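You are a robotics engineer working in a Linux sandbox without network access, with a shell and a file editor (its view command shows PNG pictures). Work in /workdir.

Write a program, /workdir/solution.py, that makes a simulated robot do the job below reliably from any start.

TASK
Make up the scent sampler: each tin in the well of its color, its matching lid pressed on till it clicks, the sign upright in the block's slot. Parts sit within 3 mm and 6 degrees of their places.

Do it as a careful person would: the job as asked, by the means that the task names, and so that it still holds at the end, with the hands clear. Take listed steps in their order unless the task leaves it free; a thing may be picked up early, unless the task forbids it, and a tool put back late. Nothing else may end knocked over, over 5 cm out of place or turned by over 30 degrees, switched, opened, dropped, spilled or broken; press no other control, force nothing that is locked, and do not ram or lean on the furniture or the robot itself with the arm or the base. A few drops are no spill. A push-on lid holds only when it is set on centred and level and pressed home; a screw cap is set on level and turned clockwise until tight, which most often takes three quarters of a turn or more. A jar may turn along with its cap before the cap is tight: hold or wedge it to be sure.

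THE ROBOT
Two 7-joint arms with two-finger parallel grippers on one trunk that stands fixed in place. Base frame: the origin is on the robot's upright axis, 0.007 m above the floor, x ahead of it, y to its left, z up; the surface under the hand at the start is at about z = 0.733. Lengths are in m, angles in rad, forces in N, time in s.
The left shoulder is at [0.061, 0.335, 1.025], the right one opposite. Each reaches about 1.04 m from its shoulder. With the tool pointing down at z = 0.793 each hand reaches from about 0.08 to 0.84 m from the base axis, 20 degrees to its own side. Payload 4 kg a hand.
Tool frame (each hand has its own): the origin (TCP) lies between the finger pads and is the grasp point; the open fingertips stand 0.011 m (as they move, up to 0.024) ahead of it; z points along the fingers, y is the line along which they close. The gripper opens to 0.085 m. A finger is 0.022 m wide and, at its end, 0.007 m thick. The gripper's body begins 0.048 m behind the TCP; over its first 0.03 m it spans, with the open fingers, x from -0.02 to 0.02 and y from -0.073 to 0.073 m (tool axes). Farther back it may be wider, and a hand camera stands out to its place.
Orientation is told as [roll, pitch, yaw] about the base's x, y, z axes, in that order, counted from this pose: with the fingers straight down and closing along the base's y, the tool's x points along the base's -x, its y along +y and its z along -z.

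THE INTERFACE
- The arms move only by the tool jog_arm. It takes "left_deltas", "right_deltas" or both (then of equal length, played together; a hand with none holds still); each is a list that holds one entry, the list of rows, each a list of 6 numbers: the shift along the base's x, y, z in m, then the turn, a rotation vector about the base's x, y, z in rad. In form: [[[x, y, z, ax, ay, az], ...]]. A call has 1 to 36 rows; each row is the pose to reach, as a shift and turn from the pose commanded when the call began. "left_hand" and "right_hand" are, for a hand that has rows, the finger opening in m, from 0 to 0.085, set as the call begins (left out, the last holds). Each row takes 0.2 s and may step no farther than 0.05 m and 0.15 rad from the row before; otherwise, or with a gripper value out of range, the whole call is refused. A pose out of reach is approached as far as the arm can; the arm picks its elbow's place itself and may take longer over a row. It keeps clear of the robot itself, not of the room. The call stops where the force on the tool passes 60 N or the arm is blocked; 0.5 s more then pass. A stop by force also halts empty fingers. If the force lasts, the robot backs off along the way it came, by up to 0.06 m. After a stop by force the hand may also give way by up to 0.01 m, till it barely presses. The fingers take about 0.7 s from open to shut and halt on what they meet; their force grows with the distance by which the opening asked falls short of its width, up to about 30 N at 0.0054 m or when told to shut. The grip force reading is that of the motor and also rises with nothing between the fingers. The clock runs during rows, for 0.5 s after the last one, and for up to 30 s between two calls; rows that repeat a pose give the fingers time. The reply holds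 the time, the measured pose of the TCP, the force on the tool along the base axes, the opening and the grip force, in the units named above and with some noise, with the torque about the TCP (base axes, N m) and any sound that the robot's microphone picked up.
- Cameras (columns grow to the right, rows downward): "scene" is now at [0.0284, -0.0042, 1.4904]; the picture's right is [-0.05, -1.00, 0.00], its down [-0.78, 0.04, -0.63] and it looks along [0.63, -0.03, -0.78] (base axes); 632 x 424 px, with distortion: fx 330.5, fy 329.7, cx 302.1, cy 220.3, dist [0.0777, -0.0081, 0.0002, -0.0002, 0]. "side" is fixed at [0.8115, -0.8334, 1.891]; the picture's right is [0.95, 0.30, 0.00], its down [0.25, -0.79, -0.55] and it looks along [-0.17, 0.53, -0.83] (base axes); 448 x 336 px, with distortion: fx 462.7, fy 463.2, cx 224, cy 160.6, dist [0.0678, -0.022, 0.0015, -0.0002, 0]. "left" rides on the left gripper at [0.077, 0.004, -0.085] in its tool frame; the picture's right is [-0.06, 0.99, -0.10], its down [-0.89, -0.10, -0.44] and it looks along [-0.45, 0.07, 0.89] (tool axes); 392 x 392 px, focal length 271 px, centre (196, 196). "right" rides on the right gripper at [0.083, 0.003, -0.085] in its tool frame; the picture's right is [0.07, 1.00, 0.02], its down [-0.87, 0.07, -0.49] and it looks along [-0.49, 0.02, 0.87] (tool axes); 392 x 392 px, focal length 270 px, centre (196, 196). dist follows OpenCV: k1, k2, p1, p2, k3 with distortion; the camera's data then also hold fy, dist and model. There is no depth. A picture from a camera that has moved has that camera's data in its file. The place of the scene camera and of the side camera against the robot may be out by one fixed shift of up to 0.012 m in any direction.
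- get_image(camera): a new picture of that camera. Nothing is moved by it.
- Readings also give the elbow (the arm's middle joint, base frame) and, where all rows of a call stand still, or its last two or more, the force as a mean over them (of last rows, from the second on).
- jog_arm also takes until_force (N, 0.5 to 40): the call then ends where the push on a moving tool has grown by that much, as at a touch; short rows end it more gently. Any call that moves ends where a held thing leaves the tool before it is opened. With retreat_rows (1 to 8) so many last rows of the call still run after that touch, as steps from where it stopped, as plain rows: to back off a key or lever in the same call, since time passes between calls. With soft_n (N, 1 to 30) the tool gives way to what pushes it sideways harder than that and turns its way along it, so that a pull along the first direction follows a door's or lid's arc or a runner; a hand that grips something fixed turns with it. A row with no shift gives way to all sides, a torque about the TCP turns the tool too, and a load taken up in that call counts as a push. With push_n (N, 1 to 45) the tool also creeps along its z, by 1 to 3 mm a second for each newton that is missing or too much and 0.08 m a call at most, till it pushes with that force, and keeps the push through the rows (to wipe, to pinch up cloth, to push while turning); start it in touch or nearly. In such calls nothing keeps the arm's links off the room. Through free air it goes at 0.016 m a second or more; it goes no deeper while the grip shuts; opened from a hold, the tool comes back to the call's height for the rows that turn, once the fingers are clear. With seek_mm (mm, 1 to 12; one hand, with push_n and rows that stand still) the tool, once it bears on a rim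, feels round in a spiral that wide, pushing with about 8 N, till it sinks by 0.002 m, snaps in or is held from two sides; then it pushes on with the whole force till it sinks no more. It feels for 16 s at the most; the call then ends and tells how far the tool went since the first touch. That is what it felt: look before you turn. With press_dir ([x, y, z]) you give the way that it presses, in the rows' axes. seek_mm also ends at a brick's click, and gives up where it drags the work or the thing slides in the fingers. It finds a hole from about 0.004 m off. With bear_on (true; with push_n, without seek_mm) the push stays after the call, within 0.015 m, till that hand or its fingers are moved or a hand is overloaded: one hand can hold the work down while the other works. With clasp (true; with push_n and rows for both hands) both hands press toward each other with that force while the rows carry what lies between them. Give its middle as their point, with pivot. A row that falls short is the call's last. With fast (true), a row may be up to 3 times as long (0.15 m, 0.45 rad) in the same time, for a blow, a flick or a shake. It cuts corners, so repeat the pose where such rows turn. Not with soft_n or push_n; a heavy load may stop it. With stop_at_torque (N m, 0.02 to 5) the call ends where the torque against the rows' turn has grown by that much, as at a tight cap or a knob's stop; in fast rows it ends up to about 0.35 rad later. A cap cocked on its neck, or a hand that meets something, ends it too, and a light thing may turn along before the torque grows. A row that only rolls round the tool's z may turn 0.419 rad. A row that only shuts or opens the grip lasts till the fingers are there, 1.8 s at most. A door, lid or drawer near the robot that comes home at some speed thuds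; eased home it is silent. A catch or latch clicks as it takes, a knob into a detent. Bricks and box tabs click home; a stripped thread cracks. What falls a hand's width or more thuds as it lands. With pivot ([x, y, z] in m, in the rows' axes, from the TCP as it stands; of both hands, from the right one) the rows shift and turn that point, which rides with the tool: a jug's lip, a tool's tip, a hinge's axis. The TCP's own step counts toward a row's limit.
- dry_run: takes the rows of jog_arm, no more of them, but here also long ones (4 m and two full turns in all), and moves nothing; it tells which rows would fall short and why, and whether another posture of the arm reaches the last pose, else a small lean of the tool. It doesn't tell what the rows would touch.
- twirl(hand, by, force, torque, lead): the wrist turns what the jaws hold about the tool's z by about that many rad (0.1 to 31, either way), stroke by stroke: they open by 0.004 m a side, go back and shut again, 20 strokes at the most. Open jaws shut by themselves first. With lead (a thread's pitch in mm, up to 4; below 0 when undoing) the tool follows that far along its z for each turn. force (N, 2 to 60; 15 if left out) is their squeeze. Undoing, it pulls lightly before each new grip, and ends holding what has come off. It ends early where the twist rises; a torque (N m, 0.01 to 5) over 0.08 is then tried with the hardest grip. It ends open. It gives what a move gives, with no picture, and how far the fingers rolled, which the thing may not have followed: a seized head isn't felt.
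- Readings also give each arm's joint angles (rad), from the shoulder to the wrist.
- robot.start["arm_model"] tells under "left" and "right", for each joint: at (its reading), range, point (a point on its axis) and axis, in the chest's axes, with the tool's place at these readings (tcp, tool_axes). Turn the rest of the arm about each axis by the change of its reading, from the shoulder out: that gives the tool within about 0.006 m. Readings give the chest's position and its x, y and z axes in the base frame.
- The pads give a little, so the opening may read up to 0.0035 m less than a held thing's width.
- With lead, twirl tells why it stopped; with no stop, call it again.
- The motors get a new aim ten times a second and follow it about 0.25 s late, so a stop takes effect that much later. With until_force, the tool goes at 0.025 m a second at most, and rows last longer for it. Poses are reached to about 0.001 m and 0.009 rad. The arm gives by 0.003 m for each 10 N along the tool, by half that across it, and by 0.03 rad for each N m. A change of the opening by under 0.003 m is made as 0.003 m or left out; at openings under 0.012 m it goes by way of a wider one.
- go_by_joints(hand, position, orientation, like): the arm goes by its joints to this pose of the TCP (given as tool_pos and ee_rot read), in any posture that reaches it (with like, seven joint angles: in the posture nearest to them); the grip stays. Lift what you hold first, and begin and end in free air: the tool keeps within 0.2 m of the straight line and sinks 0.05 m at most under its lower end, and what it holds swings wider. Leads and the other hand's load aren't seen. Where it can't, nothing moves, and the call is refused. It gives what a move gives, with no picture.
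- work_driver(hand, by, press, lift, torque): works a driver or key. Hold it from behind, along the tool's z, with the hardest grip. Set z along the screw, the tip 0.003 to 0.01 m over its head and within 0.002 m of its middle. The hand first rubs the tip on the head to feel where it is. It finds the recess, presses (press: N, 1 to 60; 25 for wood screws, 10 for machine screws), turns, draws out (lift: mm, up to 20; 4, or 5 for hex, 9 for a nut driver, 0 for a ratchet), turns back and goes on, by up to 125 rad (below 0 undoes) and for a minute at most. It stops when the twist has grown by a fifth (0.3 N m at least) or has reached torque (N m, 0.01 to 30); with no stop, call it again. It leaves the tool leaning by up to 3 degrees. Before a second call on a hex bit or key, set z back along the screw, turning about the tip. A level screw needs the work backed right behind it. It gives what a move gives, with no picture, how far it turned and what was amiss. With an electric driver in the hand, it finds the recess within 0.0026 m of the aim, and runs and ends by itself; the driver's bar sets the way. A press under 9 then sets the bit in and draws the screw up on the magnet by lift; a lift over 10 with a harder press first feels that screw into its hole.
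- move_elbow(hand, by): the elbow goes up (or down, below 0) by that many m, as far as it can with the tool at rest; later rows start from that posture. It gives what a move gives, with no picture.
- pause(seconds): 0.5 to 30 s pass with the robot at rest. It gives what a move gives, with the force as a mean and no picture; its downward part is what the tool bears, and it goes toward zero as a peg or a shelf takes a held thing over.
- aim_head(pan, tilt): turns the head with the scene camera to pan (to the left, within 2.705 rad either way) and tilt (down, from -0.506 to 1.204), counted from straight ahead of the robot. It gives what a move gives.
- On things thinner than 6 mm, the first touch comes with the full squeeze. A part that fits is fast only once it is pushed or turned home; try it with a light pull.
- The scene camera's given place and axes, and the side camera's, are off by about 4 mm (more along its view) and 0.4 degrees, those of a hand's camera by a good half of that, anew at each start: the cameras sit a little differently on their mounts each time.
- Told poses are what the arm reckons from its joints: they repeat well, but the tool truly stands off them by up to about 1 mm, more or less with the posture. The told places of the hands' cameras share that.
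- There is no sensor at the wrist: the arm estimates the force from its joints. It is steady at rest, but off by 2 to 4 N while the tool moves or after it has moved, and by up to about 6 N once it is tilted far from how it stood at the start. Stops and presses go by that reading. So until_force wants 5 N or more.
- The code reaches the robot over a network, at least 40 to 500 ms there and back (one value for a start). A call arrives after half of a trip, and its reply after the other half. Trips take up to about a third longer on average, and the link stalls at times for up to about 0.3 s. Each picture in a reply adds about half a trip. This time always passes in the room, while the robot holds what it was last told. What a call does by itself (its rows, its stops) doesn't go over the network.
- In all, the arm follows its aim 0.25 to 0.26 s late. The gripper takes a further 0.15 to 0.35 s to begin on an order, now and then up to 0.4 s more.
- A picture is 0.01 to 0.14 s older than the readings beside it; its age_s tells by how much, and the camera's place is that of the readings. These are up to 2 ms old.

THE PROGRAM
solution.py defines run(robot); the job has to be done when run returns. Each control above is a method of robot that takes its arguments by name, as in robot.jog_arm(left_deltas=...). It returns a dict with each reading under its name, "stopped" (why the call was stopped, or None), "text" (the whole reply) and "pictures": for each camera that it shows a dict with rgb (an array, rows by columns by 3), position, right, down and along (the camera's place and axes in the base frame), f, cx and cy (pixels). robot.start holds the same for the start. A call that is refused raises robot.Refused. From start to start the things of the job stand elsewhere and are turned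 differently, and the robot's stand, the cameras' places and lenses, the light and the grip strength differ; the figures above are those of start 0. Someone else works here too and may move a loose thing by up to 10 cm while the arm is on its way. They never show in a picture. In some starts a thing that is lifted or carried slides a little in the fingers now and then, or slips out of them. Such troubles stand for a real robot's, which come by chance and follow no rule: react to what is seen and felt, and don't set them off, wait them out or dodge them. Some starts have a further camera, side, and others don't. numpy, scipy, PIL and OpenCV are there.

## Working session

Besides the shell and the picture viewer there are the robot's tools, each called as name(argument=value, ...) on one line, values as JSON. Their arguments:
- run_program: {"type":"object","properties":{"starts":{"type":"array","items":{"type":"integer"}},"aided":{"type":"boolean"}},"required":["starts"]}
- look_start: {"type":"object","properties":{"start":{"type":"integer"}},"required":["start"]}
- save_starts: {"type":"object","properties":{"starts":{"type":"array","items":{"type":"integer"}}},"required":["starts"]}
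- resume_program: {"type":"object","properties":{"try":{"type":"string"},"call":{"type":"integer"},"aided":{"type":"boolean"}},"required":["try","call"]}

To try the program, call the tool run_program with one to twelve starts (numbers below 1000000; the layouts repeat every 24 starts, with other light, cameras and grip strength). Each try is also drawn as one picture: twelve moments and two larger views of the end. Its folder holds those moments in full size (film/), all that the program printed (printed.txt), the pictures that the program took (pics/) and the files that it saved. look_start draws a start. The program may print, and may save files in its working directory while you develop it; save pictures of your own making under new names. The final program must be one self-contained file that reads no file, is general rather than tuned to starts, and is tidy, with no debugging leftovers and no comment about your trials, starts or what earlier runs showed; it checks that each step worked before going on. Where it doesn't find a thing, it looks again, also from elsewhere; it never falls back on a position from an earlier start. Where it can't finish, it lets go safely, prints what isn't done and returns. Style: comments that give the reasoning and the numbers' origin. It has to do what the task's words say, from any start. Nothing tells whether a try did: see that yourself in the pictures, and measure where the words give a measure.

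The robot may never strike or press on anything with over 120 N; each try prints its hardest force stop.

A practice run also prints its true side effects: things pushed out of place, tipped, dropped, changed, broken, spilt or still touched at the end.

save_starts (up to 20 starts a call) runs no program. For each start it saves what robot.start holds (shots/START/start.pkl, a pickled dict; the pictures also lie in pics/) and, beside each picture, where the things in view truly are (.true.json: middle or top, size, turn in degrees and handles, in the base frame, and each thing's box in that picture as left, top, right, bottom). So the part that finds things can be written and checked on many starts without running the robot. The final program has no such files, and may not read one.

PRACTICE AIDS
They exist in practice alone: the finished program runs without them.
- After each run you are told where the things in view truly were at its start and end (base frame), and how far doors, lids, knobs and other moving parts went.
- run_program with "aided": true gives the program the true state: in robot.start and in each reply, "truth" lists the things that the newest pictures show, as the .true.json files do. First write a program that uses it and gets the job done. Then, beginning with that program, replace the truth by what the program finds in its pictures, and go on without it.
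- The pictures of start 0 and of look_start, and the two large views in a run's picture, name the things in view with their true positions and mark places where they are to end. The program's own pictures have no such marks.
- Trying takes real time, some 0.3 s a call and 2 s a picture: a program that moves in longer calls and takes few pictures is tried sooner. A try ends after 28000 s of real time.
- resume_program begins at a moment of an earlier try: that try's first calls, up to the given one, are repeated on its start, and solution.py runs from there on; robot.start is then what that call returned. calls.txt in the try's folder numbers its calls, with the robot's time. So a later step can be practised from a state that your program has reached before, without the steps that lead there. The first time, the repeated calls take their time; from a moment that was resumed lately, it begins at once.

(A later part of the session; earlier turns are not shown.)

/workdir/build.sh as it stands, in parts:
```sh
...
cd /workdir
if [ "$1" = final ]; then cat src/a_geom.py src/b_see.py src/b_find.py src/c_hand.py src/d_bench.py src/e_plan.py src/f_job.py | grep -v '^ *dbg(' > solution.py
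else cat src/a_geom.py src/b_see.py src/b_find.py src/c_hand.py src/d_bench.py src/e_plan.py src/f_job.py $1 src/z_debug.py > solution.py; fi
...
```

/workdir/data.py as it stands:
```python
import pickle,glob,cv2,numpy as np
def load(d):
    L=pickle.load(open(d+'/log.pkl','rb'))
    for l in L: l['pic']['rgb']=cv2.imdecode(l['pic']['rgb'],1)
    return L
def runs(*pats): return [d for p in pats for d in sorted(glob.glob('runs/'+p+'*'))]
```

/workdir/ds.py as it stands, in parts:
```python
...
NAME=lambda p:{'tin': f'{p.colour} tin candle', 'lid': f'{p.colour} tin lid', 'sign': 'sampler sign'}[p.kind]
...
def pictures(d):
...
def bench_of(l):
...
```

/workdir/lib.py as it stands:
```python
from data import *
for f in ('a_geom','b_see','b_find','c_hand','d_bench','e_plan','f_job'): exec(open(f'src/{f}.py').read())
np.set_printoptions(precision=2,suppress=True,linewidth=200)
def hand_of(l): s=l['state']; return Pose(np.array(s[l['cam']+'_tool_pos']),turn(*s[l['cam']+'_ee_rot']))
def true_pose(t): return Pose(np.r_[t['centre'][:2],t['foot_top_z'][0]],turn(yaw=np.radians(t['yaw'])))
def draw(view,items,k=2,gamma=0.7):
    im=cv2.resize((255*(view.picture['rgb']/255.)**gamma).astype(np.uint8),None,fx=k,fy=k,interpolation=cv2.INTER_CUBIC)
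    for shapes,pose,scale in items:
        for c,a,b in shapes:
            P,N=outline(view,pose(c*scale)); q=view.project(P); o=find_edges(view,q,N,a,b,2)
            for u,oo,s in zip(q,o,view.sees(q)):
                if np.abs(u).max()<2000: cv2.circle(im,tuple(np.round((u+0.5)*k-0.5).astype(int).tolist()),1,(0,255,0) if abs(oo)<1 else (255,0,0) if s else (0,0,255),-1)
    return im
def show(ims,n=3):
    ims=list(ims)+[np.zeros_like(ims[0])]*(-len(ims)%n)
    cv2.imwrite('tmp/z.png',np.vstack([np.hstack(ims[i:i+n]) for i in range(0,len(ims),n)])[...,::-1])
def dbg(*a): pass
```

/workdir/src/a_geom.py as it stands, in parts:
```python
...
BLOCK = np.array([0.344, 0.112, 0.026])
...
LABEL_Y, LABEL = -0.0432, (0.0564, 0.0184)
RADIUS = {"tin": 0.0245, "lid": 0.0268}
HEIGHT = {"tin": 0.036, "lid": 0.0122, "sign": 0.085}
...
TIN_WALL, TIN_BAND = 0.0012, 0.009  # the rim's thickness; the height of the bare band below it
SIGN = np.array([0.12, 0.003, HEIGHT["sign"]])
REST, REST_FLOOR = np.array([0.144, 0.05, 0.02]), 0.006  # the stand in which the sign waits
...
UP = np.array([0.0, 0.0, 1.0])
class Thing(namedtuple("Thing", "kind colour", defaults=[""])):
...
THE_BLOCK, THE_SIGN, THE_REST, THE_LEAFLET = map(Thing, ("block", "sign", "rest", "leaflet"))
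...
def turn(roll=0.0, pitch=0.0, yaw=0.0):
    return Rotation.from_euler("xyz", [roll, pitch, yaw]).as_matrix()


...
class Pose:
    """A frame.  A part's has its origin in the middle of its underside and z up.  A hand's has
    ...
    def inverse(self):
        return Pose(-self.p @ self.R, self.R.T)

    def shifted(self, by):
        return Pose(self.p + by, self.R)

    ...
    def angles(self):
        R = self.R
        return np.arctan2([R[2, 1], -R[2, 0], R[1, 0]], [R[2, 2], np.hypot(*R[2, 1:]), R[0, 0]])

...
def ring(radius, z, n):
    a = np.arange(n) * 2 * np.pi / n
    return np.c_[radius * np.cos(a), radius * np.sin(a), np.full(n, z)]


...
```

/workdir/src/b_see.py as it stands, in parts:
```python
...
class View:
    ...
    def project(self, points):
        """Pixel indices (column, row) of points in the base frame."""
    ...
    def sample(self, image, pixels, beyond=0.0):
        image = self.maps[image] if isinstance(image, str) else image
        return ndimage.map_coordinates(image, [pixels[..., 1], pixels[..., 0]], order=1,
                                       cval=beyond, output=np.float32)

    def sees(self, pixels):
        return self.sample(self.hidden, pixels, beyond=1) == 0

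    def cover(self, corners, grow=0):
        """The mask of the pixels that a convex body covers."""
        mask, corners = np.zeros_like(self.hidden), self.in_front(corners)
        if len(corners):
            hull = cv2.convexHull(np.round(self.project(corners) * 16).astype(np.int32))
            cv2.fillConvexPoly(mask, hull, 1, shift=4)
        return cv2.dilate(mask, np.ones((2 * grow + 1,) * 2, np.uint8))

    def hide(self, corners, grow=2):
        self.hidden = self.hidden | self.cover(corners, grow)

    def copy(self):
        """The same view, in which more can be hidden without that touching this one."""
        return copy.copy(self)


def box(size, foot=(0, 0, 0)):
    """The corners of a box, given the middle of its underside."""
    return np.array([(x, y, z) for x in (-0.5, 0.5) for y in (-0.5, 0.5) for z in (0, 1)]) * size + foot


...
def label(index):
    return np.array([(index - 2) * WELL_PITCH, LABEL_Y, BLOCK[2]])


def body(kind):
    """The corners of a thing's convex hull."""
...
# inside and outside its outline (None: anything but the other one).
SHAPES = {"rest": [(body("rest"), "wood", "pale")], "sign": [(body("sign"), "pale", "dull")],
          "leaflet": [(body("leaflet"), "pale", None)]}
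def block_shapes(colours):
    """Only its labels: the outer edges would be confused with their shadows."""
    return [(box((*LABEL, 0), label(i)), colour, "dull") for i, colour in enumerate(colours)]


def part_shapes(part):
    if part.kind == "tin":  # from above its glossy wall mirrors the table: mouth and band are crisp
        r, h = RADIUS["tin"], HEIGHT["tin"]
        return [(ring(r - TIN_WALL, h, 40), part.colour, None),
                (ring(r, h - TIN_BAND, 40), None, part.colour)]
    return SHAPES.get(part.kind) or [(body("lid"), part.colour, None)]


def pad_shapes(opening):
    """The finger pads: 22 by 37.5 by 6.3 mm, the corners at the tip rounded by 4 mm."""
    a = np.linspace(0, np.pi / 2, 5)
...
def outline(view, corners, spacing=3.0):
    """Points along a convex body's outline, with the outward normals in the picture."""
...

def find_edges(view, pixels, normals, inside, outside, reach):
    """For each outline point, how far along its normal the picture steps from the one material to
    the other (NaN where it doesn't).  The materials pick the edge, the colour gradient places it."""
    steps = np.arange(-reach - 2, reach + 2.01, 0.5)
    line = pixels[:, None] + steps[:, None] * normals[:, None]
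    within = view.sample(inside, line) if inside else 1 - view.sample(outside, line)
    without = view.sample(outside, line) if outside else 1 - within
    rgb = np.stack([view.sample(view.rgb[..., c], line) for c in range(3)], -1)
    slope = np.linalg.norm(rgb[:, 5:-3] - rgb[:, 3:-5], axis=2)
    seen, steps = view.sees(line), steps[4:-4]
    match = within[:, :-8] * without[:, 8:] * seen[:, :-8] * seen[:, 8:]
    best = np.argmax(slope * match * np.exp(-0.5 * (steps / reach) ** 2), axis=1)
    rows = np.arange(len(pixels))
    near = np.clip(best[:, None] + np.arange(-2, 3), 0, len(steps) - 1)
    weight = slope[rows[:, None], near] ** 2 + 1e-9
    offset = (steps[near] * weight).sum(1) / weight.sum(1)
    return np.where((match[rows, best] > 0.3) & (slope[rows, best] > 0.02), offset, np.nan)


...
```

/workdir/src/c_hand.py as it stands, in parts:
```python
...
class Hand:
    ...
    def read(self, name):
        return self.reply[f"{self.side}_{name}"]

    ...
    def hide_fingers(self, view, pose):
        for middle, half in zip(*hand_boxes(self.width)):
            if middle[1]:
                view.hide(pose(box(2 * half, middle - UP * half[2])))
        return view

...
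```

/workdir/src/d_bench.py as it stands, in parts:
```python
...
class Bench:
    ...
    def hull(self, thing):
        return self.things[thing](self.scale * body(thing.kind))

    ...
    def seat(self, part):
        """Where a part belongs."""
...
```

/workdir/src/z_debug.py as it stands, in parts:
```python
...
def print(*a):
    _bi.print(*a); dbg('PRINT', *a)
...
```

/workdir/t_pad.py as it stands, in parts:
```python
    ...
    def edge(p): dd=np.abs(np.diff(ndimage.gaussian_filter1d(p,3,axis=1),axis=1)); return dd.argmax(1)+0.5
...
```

View /workdir/tmp/z.png

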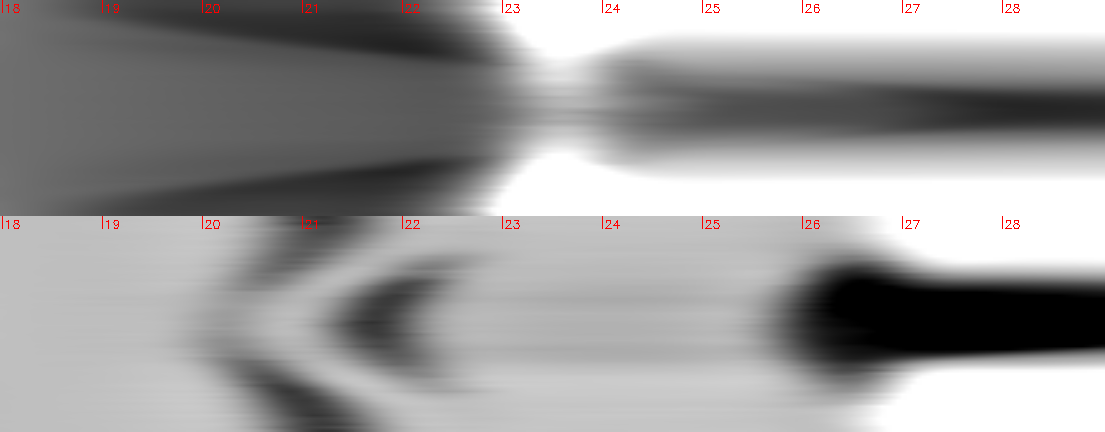

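```bash
cd /workdir && mkdir -p tmp/v1 && cp src/* tmp/v1/ && python3 - <<'E'
s=open('src/b_see.py').read()
s=s[:s.index('def find_edges')]+'''def scan(view, pixels, normals, inside, outside, reach):
    """For every half pixel along each normal: how sharp an edge the picture has there, and how well
    the materials two pixels to either side agree with the model."""
    line = pixels[:, None] + np.arange(-reach - 2, reach + 2.01, 0.5)[:, None] * normals[:, None]
    rgb = np.stack([view.sample(view.rgb[..., c], line) for c in range(3)], -1)
    within = without = view.sees(line)
    if inside in LINES:
        shade = LINES[inside] * np.log(rgb.mean(2) + 0.1)
        sharpness = np.maximum(shade[:, 4:-4] - np.maximum(shade[:, :-8], shade[:, 8:]), 0) / 2
    else:
        like = view.sample(inside, line) if inside else 1 - view.sample(outside, line)
        within, without = within * like, without * (view.sample(outside, line) if outside else 1 - like)
        sharpness = np.linalg.norm(rgb[:, 5:-3] - rgb[:, 3:-5], axis=2)
    return sharpness, within[:, :-8] * without[:, 8:]


def scan_model(view, shapes, pose, scale, reach):
    """The outline points that are in sight (on the model), their normals and their scans."""
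    found, in_front = [], np.zeros_like(view.hidden)
    for corners, inside, outside in shapes:
        points, normals = outline(view, pose(corners * scale))
        pixels = view.project(points)
        keep = view.sees(pixels) & (view.sample(in_front, pixels + 2 * normals) == 0)
        found.append((pose.inverse()(points[keep]) / scale, normals[keep],
                      *scan(view, pixels[keep], normals[keep], inside, outside, reach)))
        in_front |= view.cover(pose(corners * scale))
    return map(np.vstack, zip(*found))


def best_edges(sharpness, match, reach):
    """Which scans cross an edge that stands out of the grain, and where, to a fraction of a pixel."""
    steps, rows = np.arange(-reach, reach + 0.01, 0.5), np.arange(len(match))
    best = np.argmax(sharpness * match * np.exp(-0.5 * (steps / reach) ** 2), axis=1)
    near = np.clip(best[:, None] + np.arange(-2, 3), 0, len(steps) - 1)
    weight = sharpness[rows[:, None], near] ** 2 + 1e-9
    return ((match[rows, best] > 0.3) & (sharpness[rows, best] > 0.02),
            (steps[near] * weight).sum(1) / weight.sum(1))


def vote(sharpness, match, slopes, spread):
    """Of many random changes to the unknowns, the one that brings most of the outline onto edges."""
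    changes = np.random.default_rng(0).normal(size=(4000, slopes.shape[1]))
    changes *= spread * np.linspace(0, 1.5, len(changes))[:, None] ** 0.5
    worth = ndimage.maximum_filter1d(match * sharpness / (sharpness + 0.04), 3)
    worth = np.pad(ndimage.gaussian_filter1d(worth, 2), ((0, 0), (1, 1)))
    at = np.clip(np.rint(2 * changes @ slopes.T).astype(int) + worth.shape[1] // 2, 0, worth.shape[1] - 1)
    return changes[np.argmax(worth[np.arange(len(worth)), at].mean(1) - 0.004 * (changes ** 2).sum(1))]


def nudge(change):
    return Pose(change[:3], turn(*change[3:6]))


def fit(view, shapes, pose, scale, doubt, reaches=(16, 6, 3, 2)):
    """Move a model till its outlines lie on a picture's edges.  `doubt` is how far it may be out
    along and about its x, y and z, then in scale.  Each round scans `reach` pixels to either side:
    wide ones by vote, which stray edges can't mislead, narrow ones by least squares.
    Gives the pose, the scale and the share of the outline in sight that ends up on an edge."""
    axes = np.diag(np.array(doubt, float))[np.flatnonzero(doubt)]
    x, share = np.zeros(len(axes)), 0.0

    def changed(x):
        return pose @ nudge(x @ axes), scale * (1 + (x @ axes)[6])

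    def places(x):
        at, size = changed(x)
        return (view.project(at(points * size)) * normals).sum(1)

    for reach in reaches:
        points, normals, sharpness, match = scan_model(view, shapes, *changed(x), reach)
        if len(points) < 20:
            return pose, scale, 0.0
        slopes = np.column_stack([(places(x + 0.01 * e) - places(x)) / 0.01 for e in np.eye(len(x))])
        if reach > 3:
            x = x + vote(sharpness, match, slopes, reach / reaches[0])
            continue
        found, offsets = best_edges(sharpness, match, reach)
        step = np.zeros(len(x))
        for _ in range(4):
            # Far edges count little.  Neighbouring points share their errors, so that each is
            # worth about as much as a measurement to one pixel.
            weighted = slopes.T * found / (1 + ((slopes @ step - offsets) / (0.3 * reach)) ** 2)
            step = np.linalg.solve(weighted @ slopes + np.eye(len(x)), weighted @ offsets - x)
        x, share = x + step, np.mean(found & (np.abs(slopes @ step - offsets) < 1.2))
    return *changed(x), share
'''
s=s.replace('''def part_shapes(part):
    if part.kind == "tin":  # from above its glossy wall mirrors the table: mouth and band are crisp
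        r, h = RADIUS["tin"], HEIGHT["tin"]
        return [(ring(r - TIN_WALL, h, 40), part.colour, None),
                (ring(r, h - TIN_BAND, 40), None, part.colour)]
    return SHAPES.get(part.kind) or [(body("lid"), part.colour, None)]
''','''def part_shapes(part):
    if part.kind == "tin":  # from above its glossy wall mirrors the table: only the top is crisp
        r, h = RADIUS["tin"], HEIGHT["tin"]
        return [(ring(r - TIN_WALL, h, 40), part.colour, None), (ring(TIN_RIM, h, 40), "gleam", None),
                (ring(r, h - TIN_BAND, 40), None, part.colour)]
    if part.kind == "lid":
        return [*[(ring(r, HEIGHT["lid"] + BEAD_RISE, 40), "groove", None) for r in BEAD],
                (body("lid"), part.colour, None)]
    return SHAPES[part.kind]
''')
s=s.replace('''SHAPES = {"rest"''','''LINES = {"gleam": 1, "groove": -1}
SHAPES = {"rest"''')
open('src/b_see.py','w').write(s)
s=open('src/a_geom.py').read()
s=s.replace('''SIGN = np.array''','''TIN_RIM = 0.02365  # the radius at which the rim gleams
BEAD, BEAD_RISE = (0.0206, 0.0221), 0.0007  # the ring embossed on a lid: its radii and its height
SIGN = np.array''',1)
open('src/a_geom.py','w').write(s)
s=open('lib.py').read()
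s=s[:s.index('    for shapes,pose,scale in items')]+'''    for shapes,pose,scale in items:
        P,N,sh,m=scan_model(view,shapes,pose,scale,2)
        if not len(P): continue
        f,o=best_edges(sh,m,2)
        for u,ff,oo in zip(view.project(pose(P*scale)),f,o):
            cv2.circle(im,tuple(np.round((u+0.5)*k-0.5).astype(int).tolist()),1,(0,255,0) if ff and abs(oo)<1.2 else (255,0,0),-1)
    return im
'''+s[s.index('def show'):]
open('lib.py','w').write(s)
E
cat > t_held.py <<'E'
import sys
from ds import *
from multiprocessing import Pool
def one(d):
    rng=np.random.default_rng(1); R=[]; seen=Counter()
    for i,l,h,pose,mk in pictures(d):
        if 'sight_seat' not in l['tag'] or h.width<0.02: continue
        b=bench_of(l); p=min([p for p in b.things if p.kind in RADIUS],key=lambda p:np.linalg.norm((b.things[p].p-pose.p)))
        seen[p]+=1
        if l['T'][NAME(p)]['tilt']>1 or seen[p]>2: continue
        t=l['T'][NAME(p)]; true=Pose(np.array(t['centre'])-UP*t['size'][2]/2,turn(yaw=pose.angles[2]))
        v=mk(); rs=[]
        for k in range(3):
            off=[(0,0,0),(3,0,-3),(-2,0,4)][k]
            prior=true@Pose(np.array(off)/1e3); prior=prior.shifted(pose.R[:,1]*((pose.p-prior.p)@pose.R[:,1]))
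            q,_,sh=fit(v,part_shapes(p),prior,b.scale,(.003,.001,.003,0,0,0,0)); rs.append((q,sh))
        q,sh=rs[0]; inc=max(np.linalg.norm(r[0].p-q.p) for r in rs)
        h.hide_fingers(v,pose).hide(q(b.scale*body(p.kind)),3)
        tseat=b.seat(p); ttin=b.things[Thing('tin',p.colour)]
        b.things[THE_BLOCK]=b.things[THE_BLOCK].shifted(np.r_[rng.normal(size=2)*.001,0])
        vv=v.copy()
        for o in b.done: vv.hide(b.hull(o),3)
        blk,_,bs=fit(vv,block_shapes(b.wells),b.things[THE_BLOCK],b.scale,(.003,.003,.001,0,0,.01,0))
        b.things[THE_BLOCK]=blk; e=(q.p-true.p)-(b.seat(p).p-tseat.p); ts=np.nan; e2=e*np.nan
        if p.kind=='lid':
            tin=Thing('tin',p.colour); tq,_,ts=fit(v,part_shapes(tin),b.seat(tin),b.scale,(.002,.002,.001,0,0,0,0)); e2=(q.p-true.p)-(tq.p-ttin.p)
        R.append((f'{d[5:]}:{i}',str(p),p.kind,sh,inc*1e3,bs,e@true.R*1e3,ts,e2@true.R*1e3))
    return R
if __name__=='__main__':
    R=sum(Pool(8).map(one,runs('009','01')),[])
    for k in RADIUS:
        r=[x for x in R if x[2]==k and x[5]>0.3]; print(k,len(r),'share',np.percentile([x[3] for x in r],[0,5,50]),'block',np.percentile([x[5] for x in r],[0,5,50]))
        E=np.array([x[6] for x in r]); print('  vs block mean',E.mean(0),'sd',E.std(0))
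        if k=='lid': E=np.array([x[8] for x in r]); print('  vs tin mean',E.mean(0),'sd',E.std(0),np.percentile([x[7] for x in r],[0,5,50]))
    for x in R:
        e=x[6] if x[2]=='tin' else x[8]
        if x[4]>0.7 or np.hypot(*e[:2])>1.2 or x[5]<0.5: print(*[np.round(y,2) if not isinstance(y,str) else y for y in x])
E
nproc; export OMP_NUM_THREADS=1; time python3 t_held.py
```

```text
2
tin 50 share [0.6  0.66 0.75] block [0.62 0.68 0.99]
  vs block mean [ 0.2   0.01 -0.26] sd [0.78 0.47 0.63]
lid 58 share [0.48 0.57 0.67] block [0.49 0.65 0.98]
  vs block mean [-0.54  0.03 -0.16] sd [0.7  0.45 0.59]
  vs tin mean [-0.46  0.01 -0.34] sd [0.52 0.51 0.65] [0.   0.   0.69]
009_start0:40 the pink lid lid 0.56 0.06 0.99 [-0.78  0.45 -0.08] 0.6 [-1.35  0.09  0.29]
009_start1:6 the purple tin tin 0.77 0.03 0.0 [ 0.24 -0.62 -1.44] nan [nan nan nan]
009_start1:8 the purple tin tin 0.76 0.03 0.0 [ 0.2  -2.29 -0.76] nan [nan nan nan]
009_start1:36 the blue tin tin 0.78 0.03 0.96 [ 1.25 -0.16 -0.86] nan [nan nan nan]
009_start13:6 the purple tin tin 0.82 0.02 1.0 [ 1.72 -0.9  -0.87] nan [nan nan nan]
009_start13:10 the green tin tin 0.83 0.02 1.0 [ 1.53 -0.42 -1.02] nan [nan nan nan]
009_start13:14 the yellow tin tin 0.73 0.03 0.99 [ 2.07 -0.31 -1.06] nan [nan nan nan]
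009_start13:30 the green lid lid 0.68 0.02 0.98 [ 0.64  0.84 -0.65] 0.74 [-0.32  1.25 -0.36]
009_start13:38 the pink lid lid 0.67 0.02 0.99 [-1.7   0.69  0.61] 0.69 [-0.99  1.    0.27]
009_start13:49 the blue lid lid 0.69 0.03 0.99 [-1.7   0.09 -0.73] 0.69 [-1.46 -0.04 -0.78]
009_start7:23 the blue tin tin 0.66 0.03 0.91 [-1.66  0.5   0.87] nan [nan nan nan]
009_start7:111 the blue lid lid 0.78 0.02 1.0 [-0.41 -0.15  0.44] 0.0 [ 0.18 -1.32  0.34]
010_start27:26 the purple lid lid 0.73 0.02 0.49 [-1.38 -0.56  0.02] 0.69 [-1.06 -0.3   0.21]
010_start27:30 the green lid lid 0.73 0.03 0.92 [-0.82 -0.03 -0.86] 0.71 [-1.3  -0.02 -0.32]
010_start28:5 the purple tin tin 0.68 0.03 0.0 [1.55 0.34 0.17] nan [nan nan nan]
010_start28:7 the purple tin tin 0.69 0.02 0.0 [ 1.4  -1.92  0.09] nan [nan nan nan]
010_start28:54 the yellow lid lid 0.57 0.03 0.8 [-1.41  0.43  0.32] 0.67 [-1.58  0.23  0.04]
010_start28:177 the blue lid lid 0.78 0.01 0.94 [ 0.25 -1.22  0.56] 0.0 [-0.94 -1.26  0.35]
010_start28:181 the blue lid lid 0.67 0.02 0.98 [-0.15 -0.18 -0.27] 0.0 [-1.34 -0.23 -0.48]
010_start34:14 the yellow tin tin 0.8 0.02 0.99 [ 0.46 -1.14 -0.41] nan [nan nan nan]
010_start34:23 the blue tin tin 0.69 0.04 0.99 [ 1.62 -0.74 -0.38] nan [nan nan nan]
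010_start39:6 the purple tin tin 0.82 0.05 0.86 [-1.22 -0.62  0.09] nan [nan nan nan]
010_start39:35 the yellow lid lid 0.62 0.02 1.0 [-1.32  0.53 -0.18] 0.72 [-1.28  0.66 -0.6 ]
010_start40:18 the pink tin tin 0.77 0.02 0.18 [-0.33 -0.16  0.41] nan [nan nan nan]
real	0m12.270s
user	0m22.532s
sys	0m1.139s
```

```bash
cd /workdir && export OMP_NUM_THREADS=1 && python3 - <<'E'
from data import *
L=load('runs/009_start13'); T=L[14]['T']
for k in ('sampler block','yellow tin candle','yellow tin lid','sampler sign'): print(T[k])
E
grep -h MEASURE runs/009*/trace.txt runs/010*/trace.txt | awk '{print $5,$6}' | tr '\n' ';'; python3 - <<'E'
import sys; sys.path.insert(0,'/workdir')
import os; os.chdir('/workdir')
from data import *
for d in runs('009','010'):
    L=pickle.load(open(d+'/log.pkl','rb')); b=L[0]['T']['sampler block']; print(d[14:],round(np.radians(b['yaw']),3),round(max(b['size'])/0.344,3),end='; ')
E
```

```text
{'name': 'sampler block', 'centre': [0.606, -0.167, 0.758], 'size': [0.341, 0.111, 0.026], 'yaw': -90.0, 'tilt': 0, 'foot_top_z': [0.745, 0.771]}
{'name': 'yellow tin candle', 'centre': [0.605, -0.169, 0.82], 'size': [0.049, 0.049, 0.036], 'yaw': -36.0, 'tilt': 0, 'foot_top_z': [0.802, 0.838]}
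{'name': 'yellow tin lid', 'centre': [0.385, -0.258, 0.752], 'size': [0.054, 0.054, 0.012], 'yaw': 70.0, 'tilt': 0, 'foot_top_z': [0.746, 0.758]}
{'name': 'sampler sign', 'centre': [0.765, -0.287, 0.794], 'size': [0.119, 0.003, 0.084], 'yaw': -57.0, 'tilt': 0, 'foot_top_z': [0.751, 0.836]}
-1.56 1.004;-1.832 1.005;-1.573 0.992;-1.425 1.077;0.154 1.059;-1.557 1.05;-1.85 1.02;-1.546 1.046;-1.576 1.052;-1.786 1.022;-1.249 0.96;0 -1.553 1.006; 1 -1.833 1.006; 13 -1.571 0.991; 7 -1.431 1.078; 26 0.157 1.064; 27 -1.553 1.049; 28 -1.85 1.015; 29 -1.518 1.003; 32 -1.553 1.047; 34 -1.571 1.052; 39 -1.78 1.02; 40 -1.239 0.959; 
```

```bash
cd /workdir && export OMP_NUM_THREADS=1 && cat > t_var.py <<'E'
import sys
from ds import *
from multiprocessing import Pool
r,H=RADIUS['tin'],HEIGHT['tin']
def variants(p):
    if p.kind=='tin':
        m,g,bd=part_shapes(p); return dict(all=[m,g,bd],mouth=[m],gleam=[g],mb=[m,bd],gb=[g,bd])
    a,b,c=part_shapes(p); return dict(all=[a,b,c],rings=[a,b],body=[c])
def one(d):
    R=[]; seen=Counter()
    for i,l,h,pose,mk in pictures(d):
        if 'sight_seat' not in l['tag'] or h.width<0.02: continue
        b=bench_of(l); p=min([p for p in b.things if p.kind in RADIUS],key=lambda p:np.linalg.norm((b.things[p].p-pose.p)))
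        seen[p]+=1
        if l['T'][NAME(p)]['tilt']>1 or seen[p]>1: continue
        t=l['T'][NAME(p)]; true=Pose(np.array(t['centre'])-UP*HEIGHT[p.kind]*b.scale/2,turn(yaw=pose.angles[2]))
        v=mk(); E={}
        for n,sh in variants(p).items():
            q,_,s=fit(v,sh,true,b.scale,(.003,.001,.003,0,0,0,0),(6,3,2)); E[n]=((q.p-true.p)@true.R*1e3)[[0,2]]
        R.append((d[14:]+h.side[0],p.kind,E,h.width/b.scale*1e3))
    return R
if __name__=='__main__':
    R=sum(Pool(2).map(one,runs('009','01')),[])
    for k in RADIUS:
        for run in sorted({x[0] for x in R})+['']:
            r=[x for x in R if x[1]==k and run in(x[0],'')]
            if r: print(k,run,len(r),*[f'{n}{np.mean([x[2][n] for x in r],0).round(1)}'+(f'±{np.std([x[2][n] for x in r],0)}' if not run else '') for n in r[0][2]],round(np.mean([x[3] for x in r]),1))
E
python3 t_var.py
```

```text
tin 0l 2 all[ 0.3 -0.2] mouth[ 0.4 -0.3] gleam[-0.1  0.4] mb[ 0.5 -0.5] gb[ 0.3 -0.1] 48.7
tin 0r 3 all[ 0.2 -0.5] mouth[ 0.3 -0.6] gleam[ 0.  -1.2] mb[ 0.4 -0.7] gb[ 0.2 -1.1] 48.5
tin 13l 3 all[ 1.2 -1.1] mouth[ 0.9 -1. ] gleam[ 0.8 -0.7] mb[ 1.3 -1.4] gb[ 1.2 -1.1] 48.4
tin 13r 2 all[-0.4  0.4] mouth[-1.   0.8] gleam[-1.5  1.7] mb[-0.1 -0. ] gb[-0.1  0.3] 48.4
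tin 1l 4 all[ 0.  -0.6] mouth[-0.1 -0.6] gleam[-0.7  0.1] mb[ 0.3 -1. ] gb[ 0.2 -0.7] 48.5
tin 1r 1 all[-0.  -0.5] mouth[ 0.2 -0.9] gleam[-0.4  0. ] mb[ 0.3 -1. ] gb[-0.2 -0.1] 48.5
tin 26r 1 all[-0.2  0.3] mouth[-0.2  0.3] gleam[-0.4  0.7] mb[-0.1  0.1] gb[-0.3  0.5] 48.9
tin 27l 2 all[ 0.5 -0.2] mouth[0.3 0. ] gleam[ 0.4 -0.2] mb[ 0.5 -0.2] gb[ 0.7 -0.4] 48.6
tin 27r 3 all[0.2 0.1] mouth[0.1 0.1] gleam[-0.4  0.9] mb[ 0.3 -0.1] gb[0.3 0.4] 48.4
tin 28l 3 all[0.8 0.2] mouth[0.5 0.4] gleam[0.3 0.6] mb[0.8 0.1] gb[1.  0.1] 48.5
tin 28r 2 all[ 0.6 -0. ] mouth[ 0.6 -0.2] gleam[-0.1  0.8] mb[ 0.9 -0.4] gb[0.6 0.3] 48.8
tin 32l 4 all[ 0.2 -1.2] mouth[ 0.2 -1.4] gleam[-0.2 -0.6] mb[ 0.5 -1.6] gb[ 0.2 -0.9] 48.4
tin 32r 1 all[ 0.5 -0.5] mouth[ 0.3 -0.4] gleam[ 0.4 -0.3] mb[ 0.6 -0.7] gb[ 0.6 -0.5] 48.5
tin 34l 5 all[ 0.4 -1.2] mouth[ 0.4 -1.2] gleam[ 0.  -0.7] mb[ 0.6 -1.4] gb[ 0.5 -1.1] 48.8
tin 39l 2 all[0.9 0.7] mouth[0.6 0.8] gleam[0.4 1.1] mb[1.1 0.5] gb[1.  0.7] 48.6
tin 39r 3 all[-0.2 -0.6] mouth[-0.5 -0.3] gleam[-0.2 -0.6] mb[-0.3 -0.5] gb[-0.1 -0.7] 48.7
tin 40l 3 all[ 0.1 -0.8] mouth[-0.  -0.8] gleam[-0.3 -0.3] mb[ 0.3 -1.1] gb[ 0.1 -0.7] 48.3
tin 40r 2 all[-0.2  0. ] mouth[-0.4  0.2] gleam[-0.1  0. ] mb[-0.2  0.1] gb[-0.  -0.1] 48.4
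tin 7l 4 all[ 0.1 -0.6] mouth[ 0.1 -0.6] gleam[-0.  -0.4] mb[ 0.2 -0.6] gb[ 0.1 -0.5] 48.7
tin 7r 1 all[ 1.4 -0.5] mouth[ 1.1 -0.4] gleam[0.6 0.3] mb[ 1.6 -0.8] gb[ 1.4 -0.3] 49.1
tin  51 all[ 0.3 -0.5]±[0.6  0.66] mouth[ 0.2 -0.4]±[0.63 0.74] gleam[-0.1 -0. ]±[0.72 0.88] mb[ 0.5 -0.7]±[0.61 0.72] gb[ 0.4 -0.4]±[0.58 0.72] 48.6
lid 0r 5 all[-0.7 -0.4] rings[-0.7 -0.3] body[-0.8 -0.4] 54.2
lid 13r 5 all[-1.   0.3] rings[-1.1  0.5] body[-1.   0.2] 54.1
lid 1l 2 all[-0.5 -0.9] rings[-0.5 -0.6] body[-0.6 -0.9] 53.9
lid 1r 3 all[-0.5 -0.8] rings[-0.6 -0.5] body[-0.6 -0.7] 53.8
lid 26r 1 all[-0.1  0.4] rings[-0.1  0.4] body[-0.2  0.4] 53.8
lid 27r 5 all[-0.2 -0.2] rings[-0.1 -0.2] body[-0.4 -0. ] 54.0
lid 28l 1 all[0.7 0.1] rings[0.7 0.2] body[ 0.6 -0. ] 53.9
lid 28r 4 all[-0.2  0.1] rings[-0.3  0.4] body[-0.2  0. ] 53.8
lid 32l 1 all[ 0.  -0.9] rings[-0.2 -0.5] body[ 0.5 -1.4] 53.9
lid 32r 4 all[-0.3 -0.3] rings[-0.3 -0.1] body[-0.4 -0.3] 53.9
lid 34l 2 all[-0.  -0.6] rings[-0.1 -0.4] body[-0.2 -0.6] 54.5
lid 34r 3 all[-1.4 -0.3] rings[-1.4 -0.2] body[-1.5 -0.2] 53.8
lid 39r 5 all[-0.7 -0.2] rings[-0.7 -0.1] body[-1.  -0.1] 54.2
lid 40r 5 all[-1.1 -0.1] rings[-1.1 -0. ] body[-1.  -0.2] 53.9
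lid 7l 1 all[-1.  -0.2] rings[-1.1 -0. ] body[-0.9 -0.4] 53.8
lid 7r 4 all[-0.7 -0.5] rings[-0.8 -0.3] body[-0.8 -0.6] 53.9
lid  51 all[-0.6 -0.2]±[0.56 0.46] rings[-0.6 -0.1]±[0.57 0.43] body[-0.7 -0.3]±[0.58 0.53] 54.0
```

```bash
cd /workdir && export OMP_NUM_THREADS=1 && cat > t_blk.py <<'E'
import sys
from ds import *
from multiprocessing import Pool
def variants(w):
    lab=lambda o:[(box((*LABEL,0),label(i)),c,o) for i,c in enumerate(w)]
    out=[(body('block'),None,'pale')]
    out2=[(body('block'),'dull','pale')]
    top=[(box(BLOCK*(1,1,0),UP*BLOCK[2]),'dull','pale')]
    return dict(dull=lab('dull'),none=lab(None),out=out2,top=top,both=lab(None)+out2)
def one(d):
    R=[]; rng=np.random.default_rng(0)
    for i,l,h,pose,mk in pictures(d):
        if not('sight_seat' in l['tag'] or 'in_place' in l['tag']) or i>62: continue
        b=bench_of(l); v=h.hide_fingers(mk(),pose)
        for p in b.things:
            if p.kind in RADIUS and (p in b.done or np.linalg.norm(b.things[p].p-pose.p)<0.06): v.hide(b.hull(p),3)
        true=b.things[THE_BLOCK]; E={}; prior=true.shifted(np.r_[rng.normal(size=2)*.002,0])
        for n,sh in variants(b.wells).items():
            q,_,s=fit(v,sh,prior,b.scale,(.003,.003,.001,0,0,.01,0),(10,5,3,2)); at=true.inverse()(np.r_[pose.p[:2],b.table])
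            E[n]=np.r_[((q(at)-true(at))@turn(yaw=pose.angles[2])*1e3)[:2],s]
        R.append((d[5:]+f':{i}',E))
    return R
if __name__=='__main__':
    R=sum(Pool(2).map(one,runs('009','01')),[])
    for n in R[0][1]:
        A=np.array([x[1][n] for x in R]); ok=A[:,2]>0.3; D=(A-np.array([x[1]['none'] for x in R]))[ok&(np.array([x[1]['none'][2] for x in R])>.6)]
        print(n,len(A),ok.sum(),A[ok].mean(0),A[ok].std(0),np.abs(A[ok]).max(0),np.percentile(A[:,2],[0,2,5,50]),'vs none',D.mean(0),D.std(0))
    for x in R:
        if x[1]['none'][2]<0.5 or x[1]['both'][2]<0.5 or np.abs(x[1]['both'][:2]).max()>2: print(x[0],*[f'{n}{e}' for n,e in x[1].items()])
E
python3 t_blk.py
```

```text
dull 262 250 [ 0.03 -0.14  0.93] [0.64 0.7  0.11] [1.99 1.86 1.  ] [0.   0.   0.5  0.98] vs none [-0.    0.01 -0.04] [0.05 0.04 0.1 ]
none 262 252 [ 0.03 -0.14  0.97] [0.63 0.7  0.04] [1.93 1.87 1.  ] [0.   0.   0.8  0.99] vs none [0. 0. 0.] [0. 0. 0.]
out 262 262 [-1.06 -0.23  0.7 ] [2.3  1.61 0.2 ] [8.97 7.46 1.  ] [0.3  0.37 0.41 0.64] vs none [-0.9  -0.13 -0.28] [2.05 1.59 0.2 ]
top 262 261 [-1.12 -0.25  0.68] [2.36 1.62 0.2 ] [9.76 7.55 1.  ] [0.22 0.35 0.38 0.62] vs none [-1.13 -0.12 -0.28] [2.17 1.56 0.2 ]
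both 262 262 [-0.21 -0.08  0.76] [1.53 0.81 0.13] [8.97 2.76 1.  ] [0.3  0.54 0.59 0.75] vs none [-0.05  0.02 -0.2 ] [0.72 0.42 0.12]
009_start1:6 dull[-0.25  0.26  0.  ] none[-0.25  0.26  0.  ] out[-5.46  0.39  0.9 ] top[-7.12  0.81  0.91] both[-5.46  0.39  0.85]
009_start1:8 dull[-1.28 -0.19  0.  ] none[-1.28 -0.19  0.  ] out[-8.65  1.65  0.67] top[-8.19  1.48  0.85] both[-8.65  1.65  0.64]
009_start1:10 dull[ 1.06 -0.74  0.  ] none[ 1.06 -0.74  0.  ] out[-7.1   1.22  0.61] top[ 9.76 -3.65  0.37] both[-7.1   1.22  0.6 ]
009_start1:14 dull[-2.64 -1.85  0.  ] none[-2.64 -1.85  0.  ] out[-8.65  1.71  0.7 ] top[-9.68  1.89  0.57] both[-8.65  1.71  0.66]
010_start27:26 dull[0.74 0.13 0.5 ] none[0.52 0.06 0.84] out[-0.41  2.19  0.9 ] top[-0.41  2.19  0.9 ] both[-0.34  2.11  0.82]
010_start28:5 dull[-0.26  0.26  0.  ] none[-0.26  0.26  0.  ] out[-7.32  1.23  0.76] top[ 0.37 -0.88  0.39] both[-7.26  1.34  0.64]
010_start28:7 dull[-1.28 -0.23  0.  ] none[-1.28 -0.23  0.  ] out[-8.19  1.54  0.68] top[-1.16 -0.35  0.36] both[-8.19  1.54  0.64]
010_start28:9 dull[ 1.09 -0.7   0.  ] none[ 1.09 -0.7   0.  ] out[ 1.48 -1.09  0.37] top[-0.75 -0.51  0.35] both[ 1.48 -1.09  0.37]
010_start28:14 dull[-2.57 -1.95  0.  ] none[-2.57 -1.95  0.  ] out[-8.97  1.94  0.67] top[ 1.04 -0.76  0.43] both[-8.97  1.94  0.67]
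010_start28:18 dull[1.37 2.55 0.  ] none[1.37 2.55 0.  ] out[ 0.39 -0.72  0.39] top[ 0.73 -0.83  0.36] both[ 0.39 -0.72  0.39]
010_start28:23 dull[1.22 0.26 0.  ] none[1.22 0.26 0.  ] out[-7.15 -0.9   0.63] top[ 6.46 -0.92  0.22] both[ 1.83 -0.98  0.3 ]
010_start28:25 dull[ 1.55 -0.32  0.97] none[ 1.55 -0.32  0.97] out[ 1.82 -0.88  0.33] top[ 1.11 -0.84  0.32] both[ 1.65 -0.69  0.46]
010_start34:6 dull[-1.09 -0.09  0.99] none[-1.07 -0.1   0.99] out[-3.61  2.95  0.96] top[-7.35  2.11  0.74] both[-3.02  2.25  0.85]
010_start39:6 dull[1.81 0.47 0.91] none[1.93 0.46 0.95] out[-8.46  2.66  0.78] top[-0.1   0.26  0.4 ] both[-8.3   2.76  0.59]
010_start39:7 dull[0.31 0.13 0.97] none[0.33 0.12 0.99] out[ 2.87 -1.04  0.69] top[0.1  0.16 0.68] both[ 2.92 -1.01  0.73]
```

```bash
cd /workdir && export OMP_NUM_THREADS=1 && cat > t_sg.py <<'E'
from ds import *
ims=[]
for d in runs('009','010'):
    for i,l,h,pose,mk in pictures(d):
        if 'sight_seat' in l['tag'] and h.width<0.02:
            v=mk(); im=np.clip(v.rgb/1.3,0,1)**0.8*255; c=int(v.project(pose((-0.06,0,-0.03)))[0])
            im=cv2.resize(im[:,c-40:c+40].astype(np.uint8),None,fx=2.3,fy=2.3,interpolation=cv2.INTER_CUBIC); cv2.putText(im,d[14:]+f':{i}',(3,14),0,.5,(255,0,0)); ims.append(im); break
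show(ims,len(ims))
E
python3 t_sg.py
```

```text
(no output)
```

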